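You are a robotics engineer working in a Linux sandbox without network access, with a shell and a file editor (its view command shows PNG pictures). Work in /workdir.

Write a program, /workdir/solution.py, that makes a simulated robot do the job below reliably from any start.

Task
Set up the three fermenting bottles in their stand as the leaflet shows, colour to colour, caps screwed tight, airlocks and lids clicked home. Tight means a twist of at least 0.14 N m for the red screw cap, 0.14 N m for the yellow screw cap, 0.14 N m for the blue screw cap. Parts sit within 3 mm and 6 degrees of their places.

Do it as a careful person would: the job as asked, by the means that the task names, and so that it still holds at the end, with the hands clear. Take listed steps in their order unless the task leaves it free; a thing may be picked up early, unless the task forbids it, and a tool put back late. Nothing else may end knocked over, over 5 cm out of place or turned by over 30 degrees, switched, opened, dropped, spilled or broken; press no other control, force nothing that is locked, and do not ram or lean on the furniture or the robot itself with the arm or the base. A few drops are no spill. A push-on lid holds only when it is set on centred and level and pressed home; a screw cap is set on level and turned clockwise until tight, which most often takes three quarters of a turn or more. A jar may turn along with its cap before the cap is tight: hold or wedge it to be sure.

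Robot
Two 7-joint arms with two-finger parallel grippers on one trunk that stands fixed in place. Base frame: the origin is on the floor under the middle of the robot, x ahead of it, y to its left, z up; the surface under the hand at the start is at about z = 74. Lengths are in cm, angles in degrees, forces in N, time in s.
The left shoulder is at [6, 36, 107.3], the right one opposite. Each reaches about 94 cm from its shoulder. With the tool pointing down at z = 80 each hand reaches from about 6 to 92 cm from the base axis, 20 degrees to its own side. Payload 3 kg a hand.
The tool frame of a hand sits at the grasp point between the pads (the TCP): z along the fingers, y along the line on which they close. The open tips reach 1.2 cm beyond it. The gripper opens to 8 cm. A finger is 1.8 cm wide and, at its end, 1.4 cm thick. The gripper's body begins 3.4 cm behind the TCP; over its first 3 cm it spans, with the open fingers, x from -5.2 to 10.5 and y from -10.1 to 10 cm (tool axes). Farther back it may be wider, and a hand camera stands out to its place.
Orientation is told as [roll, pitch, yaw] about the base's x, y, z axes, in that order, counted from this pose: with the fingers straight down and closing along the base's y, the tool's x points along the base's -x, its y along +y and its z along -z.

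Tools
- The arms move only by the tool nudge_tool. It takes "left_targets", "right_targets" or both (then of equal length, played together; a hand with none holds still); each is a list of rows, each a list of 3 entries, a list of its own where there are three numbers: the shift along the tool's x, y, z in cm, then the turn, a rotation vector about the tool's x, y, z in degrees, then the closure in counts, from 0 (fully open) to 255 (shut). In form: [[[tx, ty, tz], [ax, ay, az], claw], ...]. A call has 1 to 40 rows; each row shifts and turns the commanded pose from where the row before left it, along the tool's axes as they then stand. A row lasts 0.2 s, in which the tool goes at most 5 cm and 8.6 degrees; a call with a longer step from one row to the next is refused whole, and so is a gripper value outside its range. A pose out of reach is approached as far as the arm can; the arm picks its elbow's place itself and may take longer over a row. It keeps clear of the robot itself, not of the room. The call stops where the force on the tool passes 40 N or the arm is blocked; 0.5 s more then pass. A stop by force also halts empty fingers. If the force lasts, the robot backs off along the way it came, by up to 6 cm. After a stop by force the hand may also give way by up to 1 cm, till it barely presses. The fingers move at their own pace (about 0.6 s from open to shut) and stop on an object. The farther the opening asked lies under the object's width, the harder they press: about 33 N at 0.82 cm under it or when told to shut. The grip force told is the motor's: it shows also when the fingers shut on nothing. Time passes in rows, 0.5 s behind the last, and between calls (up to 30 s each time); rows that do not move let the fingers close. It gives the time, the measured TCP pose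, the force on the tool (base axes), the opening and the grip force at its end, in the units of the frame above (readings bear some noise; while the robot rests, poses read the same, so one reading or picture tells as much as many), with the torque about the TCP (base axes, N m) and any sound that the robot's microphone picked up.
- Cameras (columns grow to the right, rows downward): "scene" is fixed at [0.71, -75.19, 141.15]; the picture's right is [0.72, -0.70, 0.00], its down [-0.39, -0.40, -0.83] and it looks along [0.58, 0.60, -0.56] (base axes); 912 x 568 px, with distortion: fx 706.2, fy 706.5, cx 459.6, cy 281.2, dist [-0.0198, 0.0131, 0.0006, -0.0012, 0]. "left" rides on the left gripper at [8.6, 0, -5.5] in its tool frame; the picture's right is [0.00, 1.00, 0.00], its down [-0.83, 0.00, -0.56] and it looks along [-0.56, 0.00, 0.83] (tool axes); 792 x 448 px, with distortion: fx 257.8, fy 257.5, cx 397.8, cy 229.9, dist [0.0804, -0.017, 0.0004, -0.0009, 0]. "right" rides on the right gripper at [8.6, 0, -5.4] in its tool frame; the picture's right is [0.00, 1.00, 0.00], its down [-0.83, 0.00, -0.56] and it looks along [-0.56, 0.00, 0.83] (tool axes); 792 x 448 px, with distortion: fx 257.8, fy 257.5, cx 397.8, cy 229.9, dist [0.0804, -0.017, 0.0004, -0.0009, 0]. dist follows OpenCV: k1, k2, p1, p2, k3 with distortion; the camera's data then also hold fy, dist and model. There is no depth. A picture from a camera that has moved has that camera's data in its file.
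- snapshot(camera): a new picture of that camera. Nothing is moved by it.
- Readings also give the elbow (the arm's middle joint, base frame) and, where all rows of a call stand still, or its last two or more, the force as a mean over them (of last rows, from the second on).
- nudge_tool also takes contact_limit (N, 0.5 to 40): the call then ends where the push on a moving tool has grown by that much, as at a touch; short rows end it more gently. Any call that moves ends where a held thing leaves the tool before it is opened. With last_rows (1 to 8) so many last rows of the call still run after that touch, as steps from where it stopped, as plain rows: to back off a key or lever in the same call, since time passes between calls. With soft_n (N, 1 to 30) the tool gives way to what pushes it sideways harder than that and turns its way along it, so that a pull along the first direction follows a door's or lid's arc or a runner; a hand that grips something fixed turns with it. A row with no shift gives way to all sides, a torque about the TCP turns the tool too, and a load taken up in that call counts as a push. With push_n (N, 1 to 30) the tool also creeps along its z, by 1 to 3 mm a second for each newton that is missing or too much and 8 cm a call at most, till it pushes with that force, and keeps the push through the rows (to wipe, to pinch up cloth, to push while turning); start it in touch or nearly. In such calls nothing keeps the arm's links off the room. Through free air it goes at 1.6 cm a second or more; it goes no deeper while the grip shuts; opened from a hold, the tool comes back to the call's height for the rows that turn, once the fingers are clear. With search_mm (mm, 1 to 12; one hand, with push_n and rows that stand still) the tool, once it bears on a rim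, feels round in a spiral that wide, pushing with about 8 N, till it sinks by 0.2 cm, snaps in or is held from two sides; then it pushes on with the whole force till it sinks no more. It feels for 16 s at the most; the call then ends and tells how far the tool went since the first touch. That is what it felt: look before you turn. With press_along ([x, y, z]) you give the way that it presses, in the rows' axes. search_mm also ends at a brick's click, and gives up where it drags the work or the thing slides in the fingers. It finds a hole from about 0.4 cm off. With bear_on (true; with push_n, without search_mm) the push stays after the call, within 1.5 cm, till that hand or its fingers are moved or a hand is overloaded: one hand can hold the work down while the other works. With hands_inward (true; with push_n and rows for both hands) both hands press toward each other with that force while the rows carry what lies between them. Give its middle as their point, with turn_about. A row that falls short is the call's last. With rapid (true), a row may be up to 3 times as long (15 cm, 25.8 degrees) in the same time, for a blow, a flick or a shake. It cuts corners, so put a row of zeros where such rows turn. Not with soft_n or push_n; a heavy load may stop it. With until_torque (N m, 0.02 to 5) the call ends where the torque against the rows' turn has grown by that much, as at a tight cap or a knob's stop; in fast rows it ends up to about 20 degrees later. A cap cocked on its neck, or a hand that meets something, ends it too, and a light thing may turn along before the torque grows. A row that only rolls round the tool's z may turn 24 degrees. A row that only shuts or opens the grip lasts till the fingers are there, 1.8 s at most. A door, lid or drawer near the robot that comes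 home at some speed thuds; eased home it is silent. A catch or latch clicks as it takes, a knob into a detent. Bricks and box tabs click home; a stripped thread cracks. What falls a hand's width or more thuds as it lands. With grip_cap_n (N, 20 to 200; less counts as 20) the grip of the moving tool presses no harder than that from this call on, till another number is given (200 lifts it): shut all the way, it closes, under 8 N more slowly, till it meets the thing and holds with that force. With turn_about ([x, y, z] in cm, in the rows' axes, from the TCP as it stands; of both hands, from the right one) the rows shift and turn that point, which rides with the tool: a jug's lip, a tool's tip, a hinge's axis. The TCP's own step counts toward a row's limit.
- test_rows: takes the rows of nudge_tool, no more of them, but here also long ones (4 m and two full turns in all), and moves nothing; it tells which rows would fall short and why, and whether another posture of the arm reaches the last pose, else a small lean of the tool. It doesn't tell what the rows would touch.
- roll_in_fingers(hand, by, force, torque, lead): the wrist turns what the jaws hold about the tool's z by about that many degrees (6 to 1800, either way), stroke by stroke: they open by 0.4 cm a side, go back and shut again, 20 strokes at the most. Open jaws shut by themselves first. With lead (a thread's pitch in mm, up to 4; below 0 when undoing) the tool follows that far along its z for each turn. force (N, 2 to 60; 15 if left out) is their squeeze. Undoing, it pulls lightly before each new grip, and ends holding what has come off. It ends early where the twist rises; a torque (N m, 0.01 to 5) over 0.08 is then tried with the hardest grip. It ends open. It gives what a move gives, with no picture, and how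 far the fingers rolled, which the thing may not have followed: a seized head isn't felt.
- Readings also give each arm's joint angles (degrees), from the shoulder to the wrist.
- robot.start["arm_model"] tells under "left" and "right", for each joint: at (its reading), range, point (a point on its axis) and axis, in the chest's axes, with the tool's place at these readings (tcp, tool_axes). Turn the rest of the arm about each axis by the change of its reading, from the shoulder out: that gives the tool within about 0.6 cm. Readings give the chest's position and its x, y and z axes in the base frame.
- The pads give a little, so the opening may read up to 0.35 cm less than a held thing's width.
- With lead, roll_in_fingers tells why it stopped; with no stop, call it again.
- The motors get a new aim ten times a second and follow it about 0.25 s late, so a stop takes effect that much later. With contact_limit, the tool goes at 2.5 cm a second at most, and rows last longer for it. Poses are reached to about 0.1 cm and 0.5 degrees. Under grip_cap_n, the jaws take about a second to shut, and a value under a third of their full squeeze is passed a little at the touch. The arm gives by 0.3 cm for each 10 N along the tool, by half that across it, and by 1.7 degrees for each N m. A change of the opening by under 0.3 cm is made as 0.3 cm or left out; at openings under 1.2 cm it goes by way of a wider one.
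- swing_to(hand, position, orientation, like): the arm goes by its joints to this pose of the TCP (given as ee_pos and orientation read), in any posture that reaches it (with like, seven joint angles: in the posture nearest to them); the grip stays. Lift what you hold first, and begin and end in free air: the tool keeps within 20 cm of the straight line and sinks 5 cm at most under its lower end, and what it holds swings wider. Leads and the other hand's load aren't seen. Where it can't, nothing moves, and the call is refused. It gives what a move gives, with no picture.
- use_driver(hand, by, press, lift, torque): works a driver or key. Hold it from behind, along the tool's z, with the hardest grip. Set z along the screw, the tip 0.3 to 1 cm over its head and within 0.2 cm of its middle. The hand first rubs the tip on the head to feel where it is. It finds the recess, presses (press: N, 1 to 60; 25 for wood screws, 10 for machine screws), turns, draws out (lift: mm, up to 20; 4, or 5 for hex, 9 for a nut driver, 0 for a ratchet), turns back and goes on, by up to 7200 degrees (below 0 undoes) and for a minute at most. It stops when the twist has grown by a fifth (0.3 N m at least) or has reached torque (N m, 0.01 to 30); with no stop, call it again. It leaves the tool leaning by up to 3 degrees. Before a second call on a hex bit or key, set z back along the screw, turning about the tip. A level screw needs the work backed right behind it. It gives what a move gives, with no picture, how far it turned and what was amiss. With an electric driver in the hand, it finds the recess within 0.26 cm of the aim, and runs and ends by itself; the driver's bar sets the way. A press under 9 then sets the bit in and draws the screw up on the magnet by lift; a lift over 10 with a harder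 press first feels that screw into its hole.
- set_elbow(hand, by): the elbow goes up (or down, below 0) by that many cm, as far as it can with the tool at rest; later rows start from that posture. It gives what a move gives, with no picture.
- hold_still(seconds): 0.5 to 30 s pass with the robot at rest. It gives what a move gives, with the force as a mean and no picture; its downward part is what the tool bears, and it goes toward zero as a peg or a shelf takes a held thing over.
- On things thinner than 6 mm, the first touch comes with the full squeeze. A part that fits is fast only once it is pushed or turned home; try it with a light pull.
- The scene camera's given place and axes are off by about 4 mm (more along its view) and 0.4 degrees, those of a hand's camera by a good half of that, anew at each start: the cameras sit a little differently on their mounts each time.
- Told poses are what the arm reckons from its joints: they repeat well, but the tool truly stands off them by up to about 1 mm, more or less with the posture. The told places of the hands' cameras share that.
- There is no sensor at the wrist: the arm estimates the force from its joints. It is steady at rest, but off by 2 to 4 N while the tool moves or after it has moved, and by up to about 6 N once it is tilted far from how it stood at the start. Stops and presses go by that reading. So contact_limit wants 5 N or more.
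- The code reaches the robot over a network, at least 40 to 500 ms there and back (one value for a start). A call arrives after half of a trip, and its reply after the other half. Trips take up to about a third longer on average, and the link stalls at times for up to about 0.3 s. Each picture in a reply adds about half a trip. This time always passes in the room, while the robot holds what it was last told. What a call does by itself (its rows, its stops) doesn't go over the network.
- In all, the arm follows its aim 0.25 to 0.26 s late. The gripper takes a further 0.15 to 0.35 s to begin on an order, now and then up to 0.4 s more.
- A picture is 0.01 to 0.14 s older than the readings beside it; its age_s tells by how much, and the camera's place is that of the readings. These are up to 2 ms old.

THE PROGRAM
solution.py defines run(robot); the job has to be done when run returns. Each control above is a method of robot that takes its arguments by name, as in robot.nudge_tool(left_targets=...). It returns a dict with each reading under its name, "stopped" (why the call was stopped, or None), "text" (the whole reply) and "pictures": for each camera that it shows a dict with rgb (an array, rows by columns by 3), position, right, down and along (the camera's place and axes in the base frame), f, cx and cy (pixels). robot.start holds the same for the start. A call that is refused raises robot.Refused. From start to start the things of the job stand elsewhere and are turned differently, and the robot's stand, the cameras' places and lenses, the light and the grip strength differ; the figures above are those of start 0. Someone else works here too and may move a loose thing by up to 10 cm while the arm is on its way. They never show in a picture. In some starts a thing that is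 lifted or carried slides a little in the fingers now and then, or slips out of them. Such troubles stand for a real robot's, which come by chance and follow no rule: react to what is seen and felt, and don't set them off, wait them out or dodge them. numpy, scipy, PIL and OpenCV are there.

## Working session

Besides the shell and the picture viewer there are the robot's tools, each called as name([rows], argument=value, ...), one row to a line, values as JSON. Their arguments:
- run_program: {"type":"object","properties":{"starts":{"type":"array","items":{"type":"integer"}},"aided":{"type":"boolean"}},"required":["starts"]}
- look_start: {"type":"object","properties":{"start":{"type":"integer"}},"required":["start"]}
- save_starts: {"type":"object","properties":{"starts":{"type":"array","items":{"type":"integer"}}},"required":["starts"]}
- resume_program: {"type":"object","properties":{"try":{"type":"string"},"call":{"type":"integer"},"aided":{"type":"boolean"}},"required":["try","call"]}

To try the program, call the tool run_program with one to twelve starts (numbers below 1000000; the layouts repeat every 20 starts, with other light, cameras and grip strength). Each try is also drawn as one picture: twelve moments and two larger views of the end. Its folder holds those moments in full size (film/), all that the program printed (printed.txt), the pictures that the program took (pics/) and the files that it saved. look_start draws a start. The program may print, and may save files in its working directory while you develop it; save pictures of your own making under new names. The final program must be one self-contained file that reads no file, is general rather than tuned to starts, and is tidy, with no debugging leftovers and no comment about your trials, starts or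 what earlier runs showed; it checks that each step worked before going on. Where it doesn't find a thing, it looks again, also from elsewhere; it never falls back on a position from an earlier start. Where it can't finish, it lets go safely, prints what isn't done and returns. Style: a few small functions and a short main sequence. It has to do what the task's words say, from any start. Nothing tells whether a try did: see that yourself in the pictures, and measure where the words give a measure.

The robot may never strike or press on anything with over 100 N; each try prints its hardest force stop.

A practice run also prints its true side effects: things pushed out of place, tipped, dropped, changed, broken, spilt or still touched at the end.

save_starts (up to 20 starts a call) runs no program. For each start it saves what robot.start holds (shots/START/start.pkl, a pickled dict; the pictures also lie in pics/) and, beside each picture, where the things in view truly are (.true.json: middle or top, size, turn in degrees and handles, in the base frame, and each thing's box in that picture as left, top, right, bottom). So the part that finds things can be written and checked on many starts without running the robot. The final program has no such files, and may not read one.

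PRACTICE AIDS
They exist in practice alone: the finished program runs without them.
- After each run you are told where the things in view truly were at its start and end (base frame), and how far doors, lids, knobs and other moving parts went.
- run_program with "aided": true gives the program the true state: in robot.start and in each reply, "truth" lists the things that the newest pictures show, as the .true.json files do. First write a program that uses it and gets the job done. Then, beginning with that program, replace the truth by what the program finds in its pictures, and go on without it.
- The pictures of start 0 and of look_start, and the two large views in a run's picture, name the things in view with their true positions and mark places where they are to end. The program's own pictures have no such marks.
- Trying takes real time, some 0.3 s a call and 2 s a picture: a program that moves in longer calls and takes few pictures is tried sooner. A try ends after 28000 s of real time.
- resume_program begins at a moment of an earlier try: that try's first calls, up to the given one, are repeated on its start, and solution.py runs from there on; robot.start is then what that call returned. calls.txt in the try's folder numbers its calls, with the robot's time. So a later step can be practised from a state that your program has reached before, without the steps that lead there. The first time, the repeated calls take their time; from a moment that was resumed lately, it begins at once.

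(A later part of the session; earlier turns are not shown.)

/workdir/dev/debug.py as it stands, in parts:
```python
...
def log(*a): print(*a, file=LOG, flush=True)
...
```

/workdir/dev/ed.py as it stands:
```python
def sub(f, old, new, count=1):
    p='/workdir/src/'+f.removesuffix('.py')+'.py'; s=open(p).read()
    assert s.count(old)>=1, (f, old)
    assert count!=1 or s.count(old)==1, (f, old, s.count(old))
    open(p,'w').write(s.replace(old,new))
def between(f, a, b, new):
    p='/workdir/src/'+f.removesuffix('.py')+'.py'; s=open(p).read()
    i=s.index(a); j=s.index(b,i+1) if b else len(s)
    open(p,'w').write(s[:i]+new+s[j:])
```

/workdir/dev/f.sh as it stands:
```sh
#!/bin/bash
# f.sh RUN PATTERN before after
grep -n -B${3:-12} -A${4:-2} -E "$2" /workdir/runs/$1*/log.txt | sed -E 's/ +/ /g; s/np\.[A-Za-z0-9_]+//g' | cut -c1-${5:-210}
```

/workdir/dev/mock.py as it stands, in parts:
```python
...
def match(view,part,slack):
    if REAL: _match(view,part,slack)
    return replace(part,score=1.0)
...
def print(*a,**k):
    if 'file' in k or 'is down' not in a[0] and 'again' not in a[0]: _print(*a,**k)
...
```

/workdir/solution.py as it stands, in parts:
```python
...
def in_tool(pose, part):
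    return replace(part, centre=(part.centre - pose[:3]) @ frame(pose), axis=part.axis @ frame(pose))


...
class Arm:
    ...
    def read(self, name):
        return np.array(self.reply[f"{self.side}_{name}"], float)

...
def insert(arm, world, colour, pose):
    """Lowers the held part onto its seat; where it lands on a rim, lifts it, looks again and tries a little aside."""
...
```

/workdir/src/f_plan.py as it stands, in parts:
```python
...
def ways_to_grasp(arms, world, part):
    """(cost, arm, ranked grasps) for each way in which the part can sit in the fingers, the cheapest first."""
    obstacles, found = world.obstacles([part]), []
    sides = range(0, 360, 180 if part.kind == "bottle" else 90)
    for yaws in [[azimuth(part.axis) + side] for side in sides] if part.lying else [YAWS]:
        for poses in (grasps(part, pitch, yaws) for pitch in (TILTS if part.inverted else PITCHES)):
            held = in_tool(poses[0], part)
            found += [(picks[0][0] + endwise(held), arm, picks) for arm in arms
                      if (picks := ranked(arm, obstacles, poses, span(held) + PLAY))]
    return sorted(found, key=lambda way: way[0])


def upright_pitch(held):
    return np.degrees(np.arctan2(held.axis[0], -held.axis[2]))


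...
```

```bash
cd /workdir && dev/f.sh 036_start1/ "FAILED something" 9 1 250 2>/dev/null || true; grep -n -B9 -A1 "FAILED something" runs/036_start1/log.txt | sed -E 's/ +/ /g' | cut -c1-250; echo; grep -n -B8 -A1 "#.* w .*" runs/036_start12/log.txt >/dev/null; grep -n -A12 "^SHIFT" runs/036_start12/log.txt | sed -E 's/ +/ /g' | cut -c1-200 | sed -n 1,45p
```

```text
229- #226 485.1 r [ 32.01 -63.84 110.01 0. 0.1 -0.1 ] miss [0.01 0.16 0.01] F [ 0. 2. -0.1] w 8.0 J [-63 -32 14 144 8 67 -54] 
230-SHIFT red bottle [52.56 39.4 76.7 ] left [ 55.07 43.72 76.7 0. 46. -120.16] 0.9877499261390649
231- #228 486.9 l [ 32.09 64.01 110.02 0. -0.2 0.1 ] miss [0. 0. 0.] F [ 0.1 -1.8 2.1] w 4.19 J [-16 -35 -27 144 -16 68 -33] 
232- #230 493.3 l [ 49.86 43.66 98.91 -0.4 46. -120.4 ] miss [-0.14 -0.06 -0.09] F [-1.6 -1.3 -1.6] w 4.19 J [ 5 -15 -7 154 -76 41 -61] 
233- #231 497.0 l [ 54.96 43.78 82.59 -0.3 45.9 -120.2 ] miss [-0.11 0.06 -0.11] F [-2. -1.1 -0.1] w 4.19 J [ 4 19 -6 139 -98 36 -32] 
234- picture 49
235-FIT red bottle moved [-0.01 -0.05 -0. ] score 1.11 axis [0.5 0.86 0. ] [ 0.51 0.86 -0. ] true-est [-0.05 0.04 -0.1 ] tilt 90 yaw -29.0
236- #233 498.3 l [ 55.04 43.63 81.59 -0.3 45.9 -121.3 ] miss [-0.08 -0.01 -0.11] F [-1.6 -1.4 0.6] w 4.19 J [ 4 20 -6 138 -100 36 -30] 
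237- #234 500.3 l [ 55.05 43.69 79.93 -0.3 45.6 -121.3 ] miss [-0.07 0.05 3.23] F [-1.3 -1.1 -1.6] w 4.19 c J [ 4 23 -6 137 -102 36 -27] stopped in row 7 (left hand): the force on the tool changed by as much as was asked; the commanded pose now lies 
238:FAILED something is in the way of the red bottle
239- #235 501.6 l [ 55.06 43.69 79.95 -0.3 45.8 -121.3 ] miss [-0.06 0.05 0.02] F [-1.5 -1. -2. ] w 5.39 J [ 4 23 -6 137 -102 36 -27] 

62:SHIFT blue bottle [62.14 23.97 80.3 ] left [ 62.14 23.97 85.3 0. -36. -140. ] 0.8165408614458747
63- #72 126.4 l [ 32.03 64.04 110.13 0.2 0.1 -0.1 ] miss [ 0. -0.02 0.01] F [-1.1 1. -0.5] w 4.2 J [-35 -31 -11 144 -6 66 -42] 
64- #75 136.5 l [ 62.1 23.94 98.99 0.2 -35.9 -140.4 ] miss [-0.04 -0.03 -0.01] F [-0.5 1.4 -2.5] w 4.2 J [ 11 25 -9 96 27 88 -146] 
65- #76 138.5 l [ 62.15 23.88 91.31 0.2 -36. -140.3 ] miss [ 0.01 -0.09 0.01] F [-0.7 1.4 -1.3] w 4.2 J [ 11 31 -7 99 28 80 -149] 
66- picture 22
67-FIT blue bottle moved [-0.11 -0.16 -0. ] score 1.63 axis [0. 0. 1.] [0. 0. 1.] true-est [-0.03 0.09 0. ] tilt 0 yaw 162.0
68- #78 139.6 l [ 62.05 23.82 90.31 0.2 -35.9 -140.3 ] miss [0.02 0. 0.01] F [-1. 1.7 -1.6] w 4.2 J [ 11 31 -7 99 28 79 -149] 
69- #79 142.8 l [ 62.08 23.84 85.21 -0.5 -36. -139.4 ] miss [ 0.05 0.02 -0.09] F [-0.9 0.9 -0.8] w 4.2 c J [ 10 36 -6 99 29 75 -151] 
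70- #80 144.6 l [ 62.03 23.81 85.25 -0.3 -36. -139.7 ] miss [-0. -0.01 -0.05] F [-0.9 1.6 -1.2] w 3.46 J [ 10 36 -6 99 29 75 -151] 
71- #81 145.8 l [ 62.04 23.81 85.25 -0.3 -36. -139.7 ] miss [ 0.01 -0.01 -0.05] F [-0.6 1.5 -1.2] w 4.66 J [ 10 36 -6 99 29 75 -151] 
72- #82 147.7 l [ 61.98 23.76 91.28 -0.3 -36. -139.7 ] miss [-0.05 -0.06 -0.02] F [-1.3 1.3 -2.4] w 4.66 J [ 11 30 -8 99 28 80 -148] 
73- #83 148.5 r [ 31.95 -63.98 109.81 0. 0.2 0. ] miss [0.08 0.05 0. ] F [-0.6 -1. 1. ] w 8.0 J [-29 -32 -16 145 -9 67 -39] 
74- #84 149.3 r [ 31.95 -63.98 109.81 0. 0.2 0. ] miss [0.08 0.05 0. ] F [-0.6 -1. 1. ] w 8.0 J [-29 -32 -16 145 -9 67 -39] 
--
77:SHIFT red bottle [58.18 8.72 80.3 ] right [ 58.18 8.72 85.3 0. -36. 130. ] 0.6122203299133822
78- #89 158.3 r [ 31.95 -63.98 109.81 0. 0.2 0. ] miss [0. 0. 0.] F [-0.8 -0.5 0.3] w 4.2 J [-29 -32 -16 145 -9 67 -39] 
79- #91 163.5 r [ 58.33 8.62 109.32 -0.3 -36. 130.1 ] miss [ 0.15 -0.09 0.32] F [ 1.5 -1.6 0.5] w 4.2 J [ 30 28 1 80 36 80 -108] 
80- #92 168.1 r [ 58.04 8.74 91.32 0.3 -36. 129.7 ] miss [-0.14 0.03 0.02] F [ 1.7 -1.6 0.1] w 4.2 J [ 30 38 4 90 38 64 -118] 
81- picture 23
82-FIT red bottle moved [-0.11 0. 0. ] score 1.66 axis [0. 0. 1.] [ 0. -0. 1.] true-est [-0.07 -0.02 -0. ] tilt 0 yaw 81.0
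83- #94 169.2 r [ 58.04 8.79 90.29 0.3 -36. 129.8 ] miss [-0.03 0.07 -0.01] F [ 1.2 -2.2 1.2] w 4.2 J [ 30 39 4 90 38 63 -118] 
84- #95 172.4 r [ 58.01 8.77 85.28 0.3 -36. 129.8 ] miss [-0.06 0.05 -0.02] F [ 0.7 -2.5 1.4] w 4.2 c J [ 30 44 3 89 40 60 -121] 
85- #96 174.2 r [ 58. 8.77 85.29 0.3 -36. 129.8 ] miss [-0.07 0.05 -0.01] F [ 0.5 -2.6 1.2] w 2.93 J [ 30 44 3 89 40 60 -121] 
86-PICKED red bottle true-est [-0.04 0. -0. ] tilt 0 yaw 81.0 
87- #97 176.0 r [ 58.05 8.75 91.29 0.3 -36. 129.8 ] miss [-0.02 0.03 -0.01] F [ 1.9 -1.6 -0.6] w 2.93 J [ 30 38 3 89 38 64 -118] true-est [ 0.01 0.02 -0. ] tilt 0 yaw 81.0
88- #100 178.8 r [ 58.07 8.72 98.92 0.4 -36. 129.7 ] miss [ 0.01 -0.01 -0.08] F [ 1.6 -1.7 -1.1] w 2.93 J [ 29 32 4 88 36 70 -113] true-est [-0.01 0.06 -0.03] tilt 0 yaw 81.0
89- #101 182.6 r [ 50.42 -19.67 98.94 -0.1 54. 59.9 ] miss [-0.07 0.01 -0.06] F [ 1.3 2.1 -0.6] w 2.92 J [ 49 23 -20 105 -19 101 -28] true-est [-0.03 0.09 -0.02] tilt 90 yaw -30.0
--
97:SHIFT yellow bottle [64.76 33.57 80.3 ] left [ 64.76 33.57 85.3 0. -36. -100. ] 0.625871253981641
98- #111 203.7 l [ 32.07 64.08 109.91 0. -0.1 0.1 ] miss [ 0.05 0.05 -0.06] F [ 0.5 0.6 -0.5] w 4.16 J [-35 -31 -11 145 -6 66 -42] 
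99- #113 211.6 l [ 60.03 33.52 104.01 0.2 -36. -100.1 ] miss [ 0.03 -0.05 0.01] F [-0.9 2. -1. ] w 4.16 J [ 9 7 -18 116 38 74 -125] 
100- #114 214.6 l [ 64.83 33.54 91.3 0.2 -36. -100.1 ] miss [ 0.07 -0.03 0. ] F [-0.7 2.3 -0.8] w 4.16 J [ 6 26 -14 109 45 66 -134] 
101- picture 24
102-FIT yellow bottle moved [-0.08 -0.17 -0. ] score 1.69 axis [0. 0. 1.] [0. 0. 1.] true-est [-0.08 -0. 0. ] tilt 0 yaw -70.0
103- #116 215.7 l [ 64.72 33.42 90.35 0.2 -36. -100. ] miss [0.04 0.01 0.05] F [-0.2 2.2 -1.9] w 4.16 J [ 6 26 -14 110 46 66 -134] 
104- #117 218.9 l [ 64.77 33.4 85.28 0.1 -36. -100. ] miss [ 0.09 -0.01 -0.02] F [-0.7 1.8 -1.6] w 4.16 c J [ 5 32 -12 109 48 62 -138] 
105- #118 220.8 l [ 64.75 33.39 85.25 0.1 -36. -100. ] miss [ 0.07 -0.02 -0.05] F [-0.8 1.3 -1.7] w 3.46 J [ 5 32 -12 109 48 62 -138] 
106- #119 221.9 l [ 64.75 33.39 85.25 0.1 -36. -100. ] miss [ 0.07 -0.02 -0.05] F [-0.6 1.6 -1.8] w 4.66 J [ 5 32 -12 109 48 62 -138] 
107- #120 223.7 l [ 64.7 33.38 91.21 0.1 -36. -100. ] miss [ 0.02 -0.03 -0.09] F [-0.6 1.5 -2.3] w 4.66 J [ 5 25 -13 110 44 66 -133] 
108- #121 224.9 r [ 32.01 -64.02 110.01 0.1 -0.1 -0.1 ] miss [-0.04 -0.01 0.01] F [ 0.9 -1.1 0.1] w 5.41 J [ 2 -43 -42 143 -28 73 -22] 
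109- #122 225.8 r [ 32.01 -64.02 110.01 0.1 -0.1 -0.1 ] miss [-0.04 -0.01 0.01] F [ 0.8 -1.1 0.1] w 5.41 J [ 2 -43 -42 143 -28 73 -22] 
```

```bash
cd /workdir && python - <<'E'
import re,glob
tot=0; early=[]
for f in sorted(glob.glob('runs/*/log.txt')):
    L=[re.sub(' +',' ',l) for l in open(f)]
    rows=[]
    for i,l in enumerate(L):
        m=re.match(r' #(\d+) \S+ ([lr]) \[(.*?)\] miss \[(.*?)\] F \[(.*?)\] w (\S+) (\w*) ?J',l)
        if m: rows.append((i,m[7]=='c','stopped in row' in l,float(m[4].split()[2]),[float(x) for x in m[3].split()],float(m[6]),'true-est' in l,l))
    for a,b,c in zip(rows,rows[1:],rows[2:]):
        if b[1] and not a[1]:
            tot+=1
            if b[2] and b[3]>1.0 and b[4][2]<84: early.append((f[5:-8],b[0],round(b[3],2),'next',c[1],round(c[3],2),b[4][4],b[5]))
print(tot,len(early))
for e in early: print(e)
E
```

```text
2155 24
('021_start87', 589, 2.14, 'next', True, 2.02, 27.6, 2.64)
('021_start87', 603, 2.14, 'next', True, 2.14, 28.0, 2.55)
('021_start87', 616, 2.22, 'next', True, 2.21, 28.0, 2.52)
('021_start93', 678, 1.99, 'next', True, 1.95, 27.8, 4.23)
('021_start93', 896, 2.37, 'next', True, 2.4, -12.7, 2.98)
('021_start95', 797, 2.28, 'next', True, 2.28, 0.1, 7.33)
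('023_start112', 29, 1.2, 'next', True, 1.19, 20.0, 1.22)
('023_start112', 74, 1.23, 'next', True, 1.22, 20.3, 1.19)
('024_start83', 29, 1.18, 'next', True, 1.18, -19.9, 1.18)
('024_start83', 72, 1.11, 'next', True, 1.15, -12.0, 1.22)
('024_start83', 116, 1.1, 'next', True, 1.11, -12.0, 1.25)
('024_start83', 161, 1.11, 'next', True, 1.11, -11.8, 1.18)
('024_start83', 206, 1.14, 'next', True, 1.11, -12.2, 1.22)
('027_start101', 1531, 2.11, 'next', True, 2.06, 53.9, 4.77)
('028_start135', 848, 2.29, 'next', True, 2.29, 0.1, 7.32)
('028_start135', 894, 2.29, 'next', True, 2.28, -0.1, 7.3)
('028_start135', 935, 1.38, 'next', True, 1.38, 45.9, 0.0)
('029_start173', 593, 2.0, 'next', True, 1.96, 36.0, 4.23)
('033_start515', 776, 2.3, 'next', True, 2.29, -0.2, 7.33)
('033_start515', 822, 2.31, 'next', True, 2.3, 0.0, 7.3)
('033_start515', 867, 1.37, 'next', True, 1.37, 46.1, 0.0)
('035_start4', 241, 3.1, 'next', False, 0.09, 20.2, 2.97)
('035_start9', 252, 1.34, 'next', False, 0.03, 20.3, 2.87)
('036_start1', 236, 3.23, 'next', False, 0.02, 45.6, 4.19)
```

```bash
cd /workdir && python - <<'E'
from PIL import Image
import glob
P=sorted(f for f in glob.glob('runs/036_start1/pics/*.png') if not f.split('/')[-1].startswith('000'))
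Image.open(P[49]).save('/tmp/a.png')
E
sed -n 226,300p runs/036_start1/log.txt | grep -E "SHIFT|FETCH|FAILED|LOOSE|SITS" | cut -c1-200
```

```text
SITS yellow bottle 0.76 0.61 [-0.01 -0.02 -0.03] true-est [-0.01  0.04 -0.03] tilt 0 yaw -81.0
SHIFT red bottle [52.56 39.4  76.7 ] left [  55.07   43.72   76.7     0.     46.   -120.16] 0.9877499261390649
FAILED something is in the way of the red bottle
LOOSE [('blue lid', [56.3, -36.3, 75.0], np.False_, np.float64(1.21)), ('red lid', [45.6, -1.7, 75.0], np.False_, np.float64(1.2)), ('yellow lid', [47.9, -31.6, 75.0], np.False_, np.float64(1.19)), ('
SHIFT red bottle [52.56 39.39 76.7 ] left [55.13 43.68 76.7   0.   12.   59.08] 1.0709823567667212
FETCH red bottle [56.  24.  76.7] left [60.34 26.49 76.7   0.   36.   29.82] 1.51
```

View /tmp/a.png

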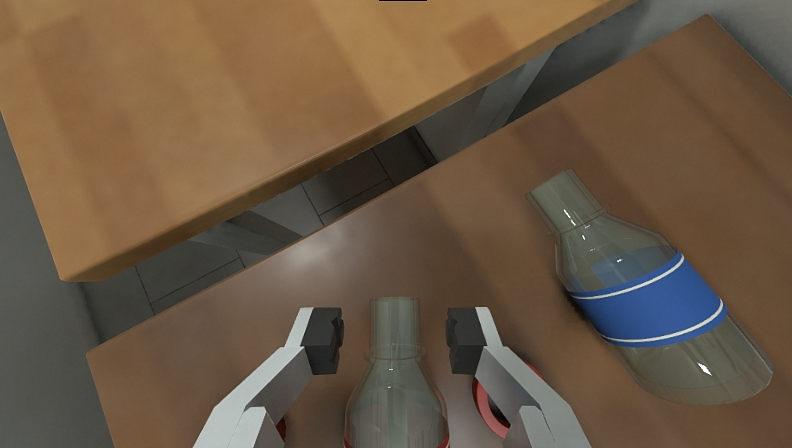

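```bash
cd /workdir && export OMP_NUM_THREADS=1 && python - <<'E'
import sys; sys.path.insert(0,'dev')
from ed import sub
sub('f_plan.py','''            held = in_tool(poses[0], part)
            found += [''','''            held = in_tool(poses[0], part)
            if part.kind == "bottle" and abs(upright_pitch(held)) > 105:
                continue  # the hand would come down on its body
            found += [''')
E
python dev/build.py && python dev/mock.py 3 17 | grep -v tight; python dev/build.py final; md5sum solution.py
grep -nE "DBG|log\(|note_|STATE|open\(|pickle|truth|start [0-9]|trial" solution.py
python -m pyflakes solution.py 2>&1 | head
python - <<'E'
import ast,re
s=open('/workdir/solution.py').read(); t=ast.parse(s)
names=[n.name for n in ast.walk(t) if isinstance(n,(ast.FunctionDef,ast.ClassDef))]
for n in t.body:
    if isinstance(n,ast.Assign): names+=[x.id for tt in n.targets for x in ast.walk(tt) if isinstance(x,ast.Name)]
print('unused',[n for n in names if len(re.findall(r'\b'+n+r'\b',s))<2])
print('longest line',max(map(len,s.splitlines())))
print('longest functions',sorted(((n.end_lineno-n.lineno+1,n.name) for n in ast.walk(t) if isinstance(n,ast.FunctionDef)),reverse=True)[:5])
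E
diff dev/solution_final_030.py solution.py
```

```text
1553 lines
3 time 1010 calls 441 tests 109 pics 62 cpu 23 SHIFT red airlock [ 82. -52.] p12 0.6; SHIFT blue airlock [ 58. -33.] p20 0.4;
17 time 1179 calls 478 tests 124 pics 64 cpu 41 SHIFT yellow ring [ 56. -27.] p12 2.3; SHIFT yellow airlock [ 67. -67.] p12 0.2; SHIFT red airlock [ 48. -42.] p20 1.1; SHIFT blue airlock [ 64. -48.] p-12 5.6;
1471 lines
0e409885ed82a2241a0880f65154819e  solution.py
144:        r, g, b = np.log(self.rgb + 0.02).transpose(2, 0, 1)
508:        flat = np.log(view.sample(view.rgb, points) + 0.03)
python3.13: No module named pyflakes
unused ['__str__']
longest line 138
longest functions [(30, 'fit_edges'), (29, 'pick'), (23, 'tighten'), (22, 'mount'), (21, 'survey')]
779,781c779,781
<     def lower(self, pose):
<         """Moves down to a pose, or until the tool rests on something; returns how far it stayed above."""
<         for _ in range(5):
---
>     def lower(self, pose, pushes=1):
>         """Moves down to a pose, or until the tool rests on something after so many pushes; returns how far it stayed above."""
>         for _ in range(pushes):
914a915,916
>             if part.kind == "bottle" and abs(upright_pitch(held)) > 105:
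>                 continue  # the hand would come down on its body
932c934
<     """Ranked poses that set the held part on its seat; dearer where the hand hides the seat from the camera."""
---
>     """Ranked poses that set the held part on its seat; dearer where the camera does not see the seat."""
937c939,940
<     return [(cost + AWKWARD * (pitch > 55), pose) for cost, pose in puts]
---
>     blind = pitch > 55 or held.kind == "bottle" and pitch < -58
>     return [(cost + AWKWARD * blind, pose) for cost, pose in puts]
974c977,979
<             found.append((cost + cheapest(plans(arms, later, settled(in_room(pose, held)), colour)), pose))
---
>             put = settled(in_room(pose, held))
>             if obstacles.query(skin(put))[0].min() > 1:
>                 found.append((cost + cheapest(plans(arms, later, put, colour)), pose))
1144a1150,1161
> def true_to_colour(view, world, hider):
>     """Of the colour that a view shows on the stand's strips and the stacks, the share that belongs there."""
>     hiders, own, total = [hider, *sum(world.stacks.values(), [])], 0, 1
>     for colour, stack in world.stacks.items():
>         strip = line(*world.stand.at(HOLE[colour] + np.array([-2.8, 2.8]), STRIP_ASIDE))
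>         points = visible_edges(view, [strip, *(circle(painted_middle(p), UP, RADIUS[p.kind] + 0.03) for p in stack)], hiders)[0]
>         if len(points):
>             seen = {c: view.sample(view.maps[c], points[None]).sum() for c in COLOURS}
>             own, total = own + seen[colour], total + sum(seen.values())
>     return own / total
> 
> 
1159c1176
<     if score < 0.35:
---
>     if score < 0.35 or true_to_colour(view, world, hider) < 0.5:
1217,1218c1234,1235
< def put_aside(arms, arm, world):
<     """Sets the held part down on free table."""
---
> def put_aside(arms, arm, world, sag=1.5):
>     """Sets the held part down on free table; it may hang lower in the fingers than it seems to, by up to sag."""
1223c1240
<     if arm.lower(raised(pose, -0.3)) > 4:
---
>     if arm.lower(raised(pose, -0.3)) > sag + 0.3:
1293c1310
<         if arm.lower(raised(pose, RESTS[kind] - 0.4)) < 0.8:
---
>         if arm.lower(raised(pose, RESTS[kind] - 0.4), pushes=5) < 0.8:
1419c1436
<                     put_aside(arms, arm, world)
---
>                     put_aside(arms, arm, world, 4 if by_joints else 1.5)
```

run_program(starts=[600,621,642,663,684,705,726,747,768,789])

```text
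start 600: the program ran to its end; ended at 1384 s after 786 calls; force stops 0; side effects: none; picture: runs/037_start600/film.png
truly, at the start (base frame, cm): bottle stand middle [66.2, 0.9, 75.5], turned -70.0 degrees; red brew bottle middle [44.9, 14.0, 80.3], turned 51.0 degrees; red neck ring middle [47.0, 23.5, 74.5], turned 170.0 degrees; airlock bell middle [72.8, -16.5, 75.5], turned -71.0 degrees; yellow brew bottle middle [71.7, 24.7, 80.3], turned -84.0 degrees; yellow neck ring middle [87.0, 22.8, 74.5], turned 130.0 degrees; airlock bell middle [53.2, -8.2, 75.5], turned 114.0 degrees; blue brew bottle middle [80.4, 36.4, 80.3], turned 73.0 degrees; blue neck ring middle [62.5, 34.3, 74.5], turned -2.0 degrees; airlock bell middle [76.1, -55.4, 75.5], turned -166.0 degrees; red screw cap middle [57.9, 22.5, 75.1], turned -71.0 degrees; red airlock middle [60.1, -54.8, 75.5], turned -18.0 degrees; red vented lid middle [50.5, -43.3, 75.0], turned 80.0 degrees; yellow screw cap middle [48.0, -2.6, 75.1], turned -46.0 degrees; yellow airlock middle [57.4, -32.2, 75.5], turned -10.0 degrees; yellow vented lid middle [80.2, -37.4, 75.0], turned -150.0 degrees
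truly, at the end (base frame, cm): bottle stand middle [66.3, 0.9, 75.5], turned -71.0 degrees; red brew bottle middle [63.8, 8.5, 81.3], turned 100.0 degrees; red neck ring middle [63.7, 8.5, 85.2], turned -153.0 degrees; yellow brew bottle middle [66.4, 0.9, 81.3], turned -52.0 degrees; yellow neck ring middle [66.4, 1.0, 85.2], turned -97.0 degrees; airlock bell middle [63.7, 8.5, 91.6], turned 134.0 degrees; blue brew bottle middle [69.1, -6.6, 81.3], turned 87.0 degrees; blue neck ring middle [69.0, -6.6, 85.2], turned -35.0 degrees; airlock bell middle [66.3, 0.8, 91.6], turned -116.0 degrees; red screw cap middle [63.8, 8.5, 87.4], turned 137.0 degrees; red airlock middle [63.8, 8.5, 89.8], turned 92.0 degrees; red vented lid middle [63.8, 8.5, 92.6], turned -160.0 degrees; yellow screw cap middle [66.4, 0.9, 87.4], turned -174.0 degrees; yellow airlock middle [66.4, 0.9, 89.8], turned 48.0 degrees; yellow vented lid middle [66.4, 0.9, 92.6], turned -100.0 degrees; blue screw cap middle [69.1, -6.6, 87.4], turned 126.0 degrees
the yellow cap is tight (0.20 N m)
the red cap is tight (0.14 N m)
the blue cap is tight (0.17 N m)

start 621: the program ran to its end; ended at 1474 s after 789 calls; force stops 1, the hardest at 40 N; side effects: none; picture: runs/037_start621/film.png
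truly, at the start (base frame, cm): bottle stand middle [57.0, 4.0, 75.5], turned -90.0 degrees; red brew bottle middle [67.6, 39.0, 80.3], turned 93.0 degrees; red neck ring middle [58.8, 36.4, 74.5], turned -86.0 degrees; airlock bell middle [49.7, -24.6, 75.5], turned 83.0 degrees; yellow brew bottle middle [60.3, 23.6, 80.3], turned -49.0 degrees; yellow neck ring middle [45.1, -9.0, 74.5], turned 142.0 degrees; airlock bell middle [57.5, -27.9, 75.5], turned -60.0 degrees; blue brew bottle middle [45.2, 27.1, 80.3], turned 1.0 degrees; blue neck ring middle [67.5, 9.5, 74.5], turned 158.0 degrees; airlock bell middle [41.3, -16.3, 75.5], turned 115.0 degrees; red screw cap middle [44.2, 42.2, 75.1], turned -133.0 degrees; red airlock middle [65.3, -14.5, 75.5], turned -95.0 degrees; red vented lid middle [45.5, -1.6, 75.0], turned -105.0 degrees; yellow screw cap middle [42.6, 6.8, 75.1], turned -36.0 degrees; yellow airlock middle [54.2, -16.4, 75.5], turned -119.0 degrees; yellow vented lid middle [47.8, -31.5, 75.0], turned 41.0 degrees
truly, at the end (base frame, cm): bottle stand middle [57.1, 4.0, 75.5], turned -90.0 degrees; red brew bottle middle [57.1, 11.9, 81.3], turned 131.0 degrees; red neck ring middle [57.1, 11.9, 85.2], turned -59.0 degrees; airlock bell middle [57.2, 4.0, 91.6], turned 104.0 degrees; yellow brew bottle middle [57.1, 4.1, 81.3], turned 5.0 degrees; yellow neck ring middle [57.1, 4.1, 85.2], turned -94.0 degrees; airlock bell middle [57.2, -4.1, 91.6], turned -10.0 degrees; blue brew bottle middle [57.2, -4.1, 81.3], turned 3.0 degrees; blue neck ring middle [57.2, -4.0, 85.2], turned 157.0 degrees; red screw cap middle [57.1, 11.9, 87.4], turned 45.0 degrees; red airlock middle [57.1, 11.9, 89.8], turned 84.0 degrees; red vented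 lid middle [57.1, 11.9, 92.6], turned -144.0 degrees; yellow screw cap middle [57.1, 4.1, 87.4], turned -74.0 degrees; yellow airlock middle [57.1, 4.1, 89.8], turned -50.0 degrees; yellow vented lid middle [57.1, 4.1, 92.6], turned 151.0 degrees; blue screw cap middle [57.2, -4.1, 87.4], turned -175.0 degrees
the yellow cap is tight (0.34 N m)
the red cap is tight (0.42 N m)
the blue cap is tight (0.23 N m)

start 642: the program ran to its end; ended at 1693 s after 832 calls; force stops 0; side effects: none; picture: runs/037_start642/film.png
truly, at the start (base frame, cm): bottle stand middle [60.8, 3.7, 75.5], turned -179.0 degrees; red brew bottle middle [68.1, 35.8, 80.3], turned -154.0 degrees; red neck ring middle [47.5, 22.9, 74.5], turned -156.0 degrees; airlock bell middle [64.2, 17.0, 75.5], turned -120.0 degrees; yellow brew bottle middle [84.1, 30.9, 80.3], turned -28.0 degrees; yellow neck ring middle [48.0, -8.6, 74.5], turned 15.0 degrees; airlock bell middle [69.2, -6.6, 75.5], turned -95.0 degrees; blue brew bottle middle [67.5, 24.7, 80.3], turned 86.0 degrees; blue neck ring middle [53.9, 14.2, 74.5], turned 110.0 degrees; airlock bell middle [54.5, -39.0, 75.5], turned -175.0 degrees; red screw cap middle [67.5, -11.7, 75.1], turned -67.0 degrees; red airlock middle [75.2, -24.3, 75.5], turned 156.0 degrees; red vented lid middle [69.1, -50.4, 75.0], turned -69.0 degrees; yellow screw cap middle [51.3, 39.2, 75.1], turned 52.0 degrees; yellow airlock middle [54.8, -21.5, 75.5], turned -132.0 degrees; yellow vented lid middle [62.5, -23.1, 75.0], turned 159.0 degrees
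truly, at the end (base frame, cm): bottle stand middle [60.9, 3.7, 75.5], turned -179.0 degrees; red brew bottle middle [68.9, 3.8, 81.3], turned -62.0 degrees; red neck ring middle [68.9, 3.8, 85.2], turned -133.0 degrees; airlock bell middle [60.9, 3.5, 91.6], turned -130.0 degrees; yellow brew bottle middle [61.0, 3.6, 81.3], turned -71.0 degrees; yellow neck ring middle [60.9, 3.6, 85.2], turned 83.0 degrees; blue brew bottle middle [53.0, 3.6, 81.3], turned 168.0 degrees; blue neck ring middle [53.0, 3.6, 85.2], turned -169.0 degrees; red screw cap middle [68.9, 3.8, 87.4], turned -164.0 degrees; red airlock middle [68.9, 3.8, 89.8], turned 65.0 degrees; red vented lid middle [68.9, 3.8, 92.6], turned 11.0 degrees; yellow screw cap middle [61.0, 3.6, 87.4], turned -133.0 degrees; yellow airlock middle [61.0, 3.6, 89.8], turned 29.0 degrees; yellow vented lid middle [61.0, 3.6, 92.6], turned -171.0 degrees; blue screw cap middle [53.0, 3.6, 87.4], turned -141.0 degrees; blue airlock middle [53.0, 3.6, 89.8], turned -98.0 degrees
the yellow cap is tight (0.21 N m)
the red cap is tight (0.22 N m)
the blue cap is tight (0.17 N m)
the yellow airlock slipped out of the fingers; looking again

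start 663: the program ran to its end; ended at 2048 s after 1030 calls; force stops 0; side effects: ferment yellow cap on the floor; picture: runs/037_start663/film.png
truly, at the start (base frame, cm): bottle stand middle [61.3, -13.8, 75.5], turned -7.0 degrees; red brew bottle middle [77.4, 21.9, 80.3], turned 89.0 degrees; red neck ring middle [50.6, 37.3, 74.5], turned 46.0 degrees; airlock bell middle [69.1, -53.7, 75.5], turned -53.0 degrees; yellow brew bottle middle [67.2, 8.4, 80.3], turned 153.0 degrees; yellow neck ring middle [63.6, -3.0, 74.5], turned -119.0 degrees; airlock bell middle [66.5, -36.1, 75.5], turned 32.0 degrees; blue brew bottle middle [86.4, 29.0, 80.3], turned 136.0 degrees; blue neck ring middle [56.0, -0.1, 74.5], turned -138.0 degrees; airlock bell middle [64.4, -24.5, 75.5], turned -112.0 degrees; red screw cap middle [62.2, 29.7, 75.1], turned 173.0 degrees; red airlock middle [82.0, -51.7, 75.5], turned 137.0 degrees; red vented lid middle [47.6, -41.7, 75.0], turned -126.0 degrees; yellow screw cap middle [48.7, 29.7, 75.1], turned 49.0 degrees; yellow airlock middle [57.8, -40.3, 75.5], turned 162.0 degrees; yellow vented lid middle [60.1, -49.6, 75.0], turned 174.0 degrees
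truly, at the end (base frame, cm): bottle stand middle [61.4, -13.8, 75.5], turned -7.0 degrees; red brew bottle middle [53.5, -12.8, 81.3], turned -178.0 degrees; red neck ring middle [53.5, -12.9, 85.2], turned -60.0 degrees; yellow brew bottle middle [61.4, -13.7, 81.3], turned 134.0 degrees; yellow neck ring middle [61.5, -13.7, 85.2], turned -95.0 degrees; blue brew bottle middle [69.4, -14.7, 81.3], turned 153.0 degrees; blue neck ring middle [69.4, -14.6, 85.2], turned -113.0 degrees; airlock bell middle [64.4, -24.5, 75.5], turned -112.0 degrees; red screw cap middle [53.5, -12.8, 87.4], turned 36.0 degrees; red airlock middle [53.5, -12.8, 89.8], turned 62.0 degrees; red vented lid middle [53.5, -12.8, 92.6], turned -15.0 degrees; yellow screw cap middle [90.6, 127.2, 1.1], turned 77.0 degrees; yellow airlock middle [57.8, -40.3, 75.5], turned 162.0 degrees; yellow vented lid middle [60.1, -49.6, 75.0], turned 174.0 degrees; blue screw cap middle [69.4, -14.7, 87.4], turned 28.0 degrees; blue airlock middle [69.4, -14.7, 89.8], turned 80.0 degrees
the yellow cap slipped out of the fingers; looking again
the yellow cap is not to be seen; looking again
the yellow cap is not to be seen; looking again
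no hand could grasp the yellow cap; looking again
no hand could grasp the yellow cap; looking again
no hand could grasp the yellow cap; looking again
no hand could grasp the yellow cap; looking again
no hand could grasp the yellow cap; looking again
no hand could grasp the yellow cap; looking again
the red cap is tight (0.18 N m)
the blue cap is tight (0.37 N m)
not done: the yellow bottle from its cap on

start 684: the program ran to its end; ended at 1367 s after 773 calls; force stops 0; side effects: none; picture: runs/037_start684/film.png
truly, at the start (base frame, cm): bottle stand middle [54.7, -7.4, 75.5], turned -147.0 degrees; red brew bottle middle [73.8, 38.1, 80.3], turned -133.0 degrees; red neck ring middle [61.1, 15.1, 74.5], turned -111.0 degrees; airlock bell middle [55.9, -24.2, 75.5], turned 126.0 degrees; yellow brew bottle middle [73.0, 28.9, 80.3], turned 131.0 degrees; yellow neck ring middle [41.2, 8.7, 74.5], turned -132.0 degrees; airlock bell middle [54.6, -40.3, 75.5], turned 13.0 degrees; blue brew bottle middle [54.1, 29.0, 80.3], turned 138.0 degrees; blue neck ring middle [53.2, 7.5, 74.5], turned -103.0 degrees; airlock bell middle [49.2, -22.2, 75.5], turned -88.0 degrees; red screw cap middle [41.3, 35.3, 75.1], turned -67.0 degrees; red airlock middle [67.3, -49.8, 75.5], turned 82.0 degrees; red vented lid middle [43.8, -32.2, 75.0], turned -100.0 degrees; yellow screw cap middle [65.3, 41.3, 75.1], turned -80.0 degrees; yellow airlock middle [72.0, -36.9, 75.5], turned 94.0 degrees; yellow vented lid middle [44.2, -41.0, 75.0], turned 122.0 degrees
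truly, at the end (base frame, cm): bottle stand middle [54.7, -7.4, 75.5], turned -147.0 degrees; red brew bottle middle [61.5, -3.1, 81.3], turned 21.0 degrees; red neck ring middle [61.5, -3.1, 85.2], turned 49.0 degrees; yellow brew bottle middle [54.9, -7.4, 81.3], turned 166.0 degrees; yellow neck ring middle [54.8, -7.4, 85.2], turned -107.0 degrees; airlock bell middle [55.0, -7.4, 91.6], turned 78.0 degrees; blue brew bottle middle [48.0, -11.8, 81.3], turned 129.0 degrees; blue neck ring middle [48.1, -11.8, 85.2], turned -51.0 degrees; airlock bell middle [48.0, -11.8, 91.6], turned 12.0 degrees; red screw cap middle [61.5, -3.1, 87.4], turned -122.0 degrees; red airlock middle [61.5, -3.1, 89.8], turned 68.0 degrees; red vented lid middle [61.5, -3.1, 92.6], turned -40.0 degrees; yellow screw cap middle [54.9, -7.4, 87.4], turned 55.0 degrees; yellow airlock middle [54.9, -7.4, 89.8], turned 135.0 degrees; yellow vented lid middle [54.9, -7.4, 92.6], turned -158.0 degrees; blue screw cap middle [48.0, -11.8, 87.4], turned -35.0 degrees
the yellow cap is tight (0.24 N m)
the red cap is tight (0.16 N m)
the blue cap is tight (0.25 N m)

start 705: the program ran to its end; ended at 1445 s after 865 calls; force stops 0; side effects: none; picture: runs/037_start705/film.png
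truly, at the start (base frame, cm): bottle stand middle [40.1, -15.0, 75.5], turned 117.0 degrees; red brew bottle middle [54.9, -22.1, 80.3], turned -23.0 degrees; red neck ring middle [58.1, 11.5, 74.5], turned -42.0 degrees; airlock bell middle [35.2, -64.9, 75.5], turned -105.0 degrees; yellow brew bottle middle [69.0, 16.8, 80.3], turned -21.0 degrees; yellow neck ring middle [54.5, -12.6, 74.5], turned -140.0 degrees; airlock bell middle [50.5, -54.0, 75.5], turned 145.0 degrees; blue brew bottle middle [55.5, -3.1, 80.3], turned -173.0 degrees; blue neck ring middle [49.9, 13.5, 74.5], turned 50.0 degrees; airlock bell middle [38.7, -32.4, 75.5], turned -31.0 degrees; red screw cap middle [42.7, 11.2, 75.1], turned 125.0 degrees; red airlock middle [68.2, -65.4, 75.5], turned 118.0 degrees; red vented lid middle [47.0, -34.5, 75.0], turned 180.0 degrees; yellow screw cap middle [40.5, 17.7, 75.1], turned 94.0 degrees; yellow airlock middle [60.2, -70.7, 75.5], turned -115.0 degrees; yellow vented lid middle [35.5, -47.8, 75.0], turned -60.0 degrees
truly, at the end (base frame, cm): bottle stand middle [40.2, -15.1, 75.5], turned 117.0 degrees; red brew bottle middle [43.8, -22.3, 81.3], turned -13.0 degrees; red neck ring middle [43.9, -22.3, 85.2], turned -15.0 degrees; yellow brew bottle middle [40.2, -15.1, 81.3], turned -17.0 degrees; yellow neck ring middle [40.1, -15.1, 85.2], turned -154.0 degrees; airlock bell middle [40.1, -15.1, 91.6], turned -115.0 degrees; blue brew bottle middle [36.7, -7.9, 81.3], turned -164.0 degrees; blue neck ring middle [36.7, -7.9, 85.2], turned 163.0 degrees; airlock bell middle [36.8, -7.8, 91.6], turned 139.0 degrees; red screw cap middle [43.8, -22.3, 87.4], turned 16.0 degrees; red airlock middle [43.8, -22.3, 89.8], turned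 -59.0 degrees; red vented lid middle [43.8, -22.3, 92.6], turned -140.0 degrees; yellow screw cap middle [40.2, -15.1, 87.4], turned -44.0 degrees; yellow airlock middle [40.2, -15.1, 89.8], turned -17.0 degrees; yellow vented lid middle [40.2, -15.1, 92.6], turned 30.0 degrees; blue screw cap middle [36.7, -7.9, 87.4], turned 15.0 degrees
the fingers missed the red ring; looking again
the yellow cap is tight (0.35 N m)
the red cap is tight (0.21 N m)
the blue cap is tight (0.25 N m)
the blue airlock slipped out of the fingers; looking again

start 726: the program ran to its end; ended at 1369 s after 785 calls; force stops 0; side effects: none; picture: runs/037_start726/film.png
truly, at the start (base frame, cm): bottle stand middle [59.2, 4.4, 75.5], turned 3.0 degrees; red brew bottle middle [71.0, 22.5, 80.3], turned -128.0 degrees; red neck ring middle [59.7, 29.2, 74.5], turned 59.0 degrees; airlock bell middle [69.1, -12.6, 75.5], turned 30.0 degrees; yellow brew bottle middle [55.6, 37.6, 80.3], turned 22.0 degrees; yellow neck ring middle [43.3, -11.1, 74.5], turned 38.0 degrees; airlock bell middle [65.7, -32.3, 75.5], turned 170.0 degrees; blue brew bottle middle [48.8, 28.3, 80.3], turned -104.0 degrees; blue neck ring middle [74.3, 35.1, 74.5], turned 74.0 degrees; airlock bell middle [63.8, -5.1, 75.5], turned -139.0 degrees; red screw cap middle [45.9, 21.0, 75.1], turned -119.0 degrees; red airlock middle [79.2, -51.5, 75.5], turned -170.0 degrees; red vented lid middle [52.2, -17.0, 75.0], turned -10.0 degrees; yellow screw cap middle [51.8, 14.4, 75.1], turned 5.0 degrees; yellow airlock middle [70.1, -6.4, 75.5], turned -36.0 degrees; yellow vented lid middle [63.4, -54.5, 75.0], turned -120.0 degrees
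truly, at the end (base frame, cm): bottle stand middle [59.3, 4.5, 75.5], turned 3.0 degrees; red brew bottle middle [51.4, 4.1, 81.3], turned 62.0 degrees; red neck ring middle [51.4, 4.1, 85.2], turned -111.0 degrees; yellow brew bottle middle [59.4, 4.6, 81.3], turned 123.0 degrees; yellow neck ring middle [59.4, 4.5, 85.2], turned -100.0 degrees; blue brew bottle middle [67.4, 5.0, 81.3], turned -37.0 degrees; blue neck ring middle [67.4, 5.0, 85.2], turned 173.0 degrees; red screw cap middle [51.4, 4.1, 87.4], turned 161.0 degrees; red airlock middle [51.4, 4.1, 89.8], turned 112.0 degrees; red vented lid middle [51.4, 4.1, 92.6], turned 80.0 degrees; yellow screw cap middle [59.4, 4.6, 87.4], turned -104.0 degrees; yellow airlock middle [59.4, 4.6, 89.8], turned -90.0 degrees; yellow vented lid middle [59.4, 4.6, 92.6], turned -70.0 degrees; blue screw cap middle [67.4, 5.0, 87.4], turned 76.0 degrees; blue airlock middle [67.4, 5.0, 89.8], turned 82.0 degrees; blue vented lid middle [67.4, 5.0, 92.6], turned 154.0 degrees
the yellow cap is tight (0.24 N m)
the red cap is tight (0.21 N m)
the blue cap is tight (0.24 N m)

start 747: the program ran to its end; ended at 1452 s after 837 calls; force stops 0; side effects: none; picture: runs/037_start747/film.png
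truly, at the start (base frame, cm): bottle stand middle [57.0, -16.0, 75.5], turned -90.0 degrees; red brew bottle middle [56.4, 17.4, 80.3], turned 134.0 degrees; red neck ring middle [65.2, 2.7, 74.5], turned -40.0 degrees; airlock bell middle [41.1, -31.4, 75.5], turned -101.0 degrees; yellow brew bottle middle [73.5, 10.9, 80.3], turned 167.0 degrees; yellow neck ring middle [45.5, 3.3, 74.5], turned -5.0 degrees; airlock bell middle [50.6, -51.7, 75.5], turned -91.0 degrees; blue brew bottle middle [57.0, 8.4, 80.3], turned -80.0 degrees; blue neck ring middle [78.2, 19.5, 74.5], turned 55.0 degrees; airlock bell middle [56.6, -48.7, 75.5], turned -116.0 degrees; red screw cap middle [44.0, -19.6, 75.1], turned 70.0 degrees; red airlock middle [67.0, -33.5, 75.5], turned -107.0 degrees; red vented lid middle [49.8, -57.1, 75.0], turned 126.0 degrees; yellow screw cap middle [48.2, -2.8, 75.1], turned -96.0 degrees; yellow airlock middle [67.1, -20.9, 75.5], turned 79.0 degrees; yellow vented lid middle [54.6, -33.5, 75.0], turned -7.0 degrees
truly, at the end (base frame, cm): bottle stand middle [57.1, -16.0, 75.5], turned -90.0 degrees; red brew bottle middle [57.3, -8.0, 81.3], turned 151.0 degrees; red neck ring middle [57.3, -8.0, 85.2], turned -76.0 degrees; yellow brew bottle middle [57.2, -16.0, 81.3], turned -111.0 degrees; yellow neck ring middle [57.2, -16.0, 85.2], turned 85.0 degrees; blue brew bottle middle [57.2, -23.9, 81.3], turned -38.0 degrees; blue neck ring middle [57.2, -23.9, 85.2], turned 138.0 degrees; airlock bell middle [57.3, -15.9, 91.6], turned -45.0 degrees; red screw cap middle [57.3, -8.0, 87.4], turned -124.0 degrees; red airlock middle [57.3, -8.0, 89.8], turned 47.0 degrees; red vented lid middle [57.3, -8.0, 92.6], turned -134.0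 degrees; yellow screw cap middle [57.2, -16.0, 87.4], turned 95.0 degrees; yellow airlock middle [57.2, -16.0, 89.8], turned -50.0 degrees; yellow vented lid middle [57.2, -16.0, 92.6], turned 102.0 degrees; blue screw cap middle [57.2, -23.9, 87.4], turned 177.0 degrees; blue airlock middle [57.2, -23.9, 89.8], turned -58.0 degrees
the fingers missed the yellow ring; looking again
the yellow cap is tight (0.25 N m)
the red cap is tight (0.34 N m)
the blue cap is tight (0.37 N m)

start 768: the program ran to its end; ended at 1407 s after 836 calls; force stops 0; side effects: none; picture: runs/037_start768/film.png
truly, at the start (base frame, cm): bottle stand middle [61.6, -9.7, 75.5], turned -90.0 degrees; red brew bottle middle [60.9, 20.3, 80.3], turned 3.0 degrees; red neck ring middle [68.9, 16.0, 74.5], turned -134.0 degrees; airlock bell middle [47.0, -37.9, 75.5], turned -150.0 degrees; yellow brew bottle middle [86.8, 15.8, 80.3], turned 76.0 degrees; yellow neck ring middle [80.4, 32.8, 74.5], turned 42.0 degrees; airlock bell middle [54.7, -29.3, 75.5], turned -136.0 degrees; blue brew bottle middle [70.8, 0.5, 80.3], turned 97.0 degrees; blue neck ring middle [83.6, 24.8, 74.5], turned -47.0 degrees; airlock bell middle [54.4, -33.2, 75.5], turned -9.0 degrees; red screw cap middle [47.1, -1.2, 75.1], turned -65.0 degrees; red airlock middle [62.8, -59.9, 75.5], turned 33.0 degrees; red vented lid middle [54.5, -43.3, 75.0], turned -49.0 degrees; yellow screw cap middle [55.5, 8.0, 75.1], turned -64.0 degrees; yellow airlock middle [48.2, -16.5, 75.5], turned -57.0 degrees; yellow vented lid middle [46.1, -24.6, 75.0], turned 168.0 degrees
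truly, at the end (base frame, cm): bottle stand middle [61.7, -9.7, 75.5], turned -90.0 degrees; red brew bottle middle [61.7, -1.6, 81.3], turned 17.0 degrees; red neck ring middle [61.7, -1.6, 85.2], turned -120.0 degrees; airlock bell middle [61.8, -9.6, 91.6], turned -80.0 degrees; yellow brew bottle middle [61.7, -9.6, 81.3], turned 84.0 degrees; yellow neck ring middle [61.8, -9.6, 85.2], turned 99.0 degrees; airlock bell middle [61.9, -17.8, 91.6], turned -87.0 degrees; blue brew bottle middle [61.8, -17.8, 81.3], turned 176.0 degrees; blue neck ring middle [61.7, -17.8, 85.2], turned 14.0 degrees; airlock bell middle [61.7, -1.5, 91.6], turned 11.0 degrees; red screw cap middle [61.7, -1.6, 87.4], turned -163.0 degrees; red airlock middle [61.7, -1.6, 89.8], turned 48.0 degrees; red vented lid middle [61.7, -1.6, 92.6], turned 31.0 degrees; yellow screw cap middle [61.7, -9.6, 87.4], turned -175.0 degrees; yellow airlock middle [61.7, -9.6, 89.8], turned -50.0 degrees; yellow vented lid middle [61.7, -9.6, 92.6], turned -162.0 degrees
the yellow cap is tight (0.28 N m)
the red cap is tight (0.28 N m)
the blue cap is tight (0.30 N m)
the blue airlock slipped out of the fingers; looking again

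start 789: the program ran to its end; ended at 1268 s after 785 calls; force stops 0; side effects: none; picture: runs/037_start789/film.png
truly, at the start (base frame, cm): bottle stand middle [59.5, -1.0, 75.5], turned -85.0 degrees; red brew bottle middle [68.5, 41.6, 80.3], turned -160.0 degrees; red neck ring middle [56.9, 18.8, 74.5], turned 95.0 degrees; airlock bell middle [63.9, -20.8, 75.5], turned -135.0 degrees; yellow brew bottle middle [58.5, 39.2, 80.3], turned -26.0 degrees; yellow neck ring middle [70.8, -5.0, 74.5], turned -134.0 degrees; airlock bell middle [57.9, -30.8, 75.5], turned 96.0 degrees; blue brew bottle middle [69.8, 29.4, 80.3], turned -115.0 degrees; blue neck ring middle [77.9, 30.4, 74.5], turned 153.0 degrees; airlock bell middle [46.1, -23.8, 75.5], turned 48.0 degrees; red screw cap middle [48.4, 7.3, 75.1], turned -126.0 degrees; red airlock middle [81.9, -40.9, 75.5], turned 139.0 degrees; red vented lid middle [47.8, -2.9, 75.0], turned 79.0 degrees; yellow screw cap middle [56.5, 25.7, 75.1], turned 63.0 degrees; yellow airlock middle [53.5, -21.1, 75.5], turned 64.0 degrees; yellow vented lid middle [58.2, -43.7, 75.0], turned 138.0 degrees
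truly, at the end (base frame, cm): bottle stand middle [59.5, -1.0, 75.5], turned -85.0 degrees; red brew bottle middle [58.9, 7.1, 81.3], turned -149.0 degrees; red neck ring middle [58.9, 7.1, 85.2], turned 147.0 degrees; yellow brew bottle middle [59.7, -1.0, 81.3], turned -31.0 degrees; yellow neck ring middle [59.6, -1.1, 85.2], turned 30.0 degrees; airlock bell middle [60.0, -8.9, 91.6], turned 84.0 degrees; blue brew bottle middle [60.1, -8.9, 81.3], turned -83.0 degrees; blue neck ring middle [60.1, -8.8, 85.2], turned -161.0 degrees; airlock bell middle [59.7, -0.9, 91.6], turned 69.0 degrees; red screw cap middle [58.9, 7.1, 87.4], turned 65.0 degrees; red airlock middle [58.9, 7.1, 89.8], turned 82.0 degrees; red vented lid middle [58.9, 7.1, 92.6], turned 50.0 degrees; yellow screw cap middle [59.7, -1.0, 87.4], turned -122.0 degrees; yellow airlock middle [59.7, -1.0, 89.8], turned 50.0 degrees; yellow vented lid middle [59.7, -1.0, 92.6], turned 136.0 degrees; blue screw cap middle [60.1, -8.9, 87.4], turned -115.0 degrees
the yellow cap is tight (0.17 N m)
the red cap is not where it was; looking again
the red cap is tight (0.25 N m)
the blue cap is tight (0.17 N m)
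```

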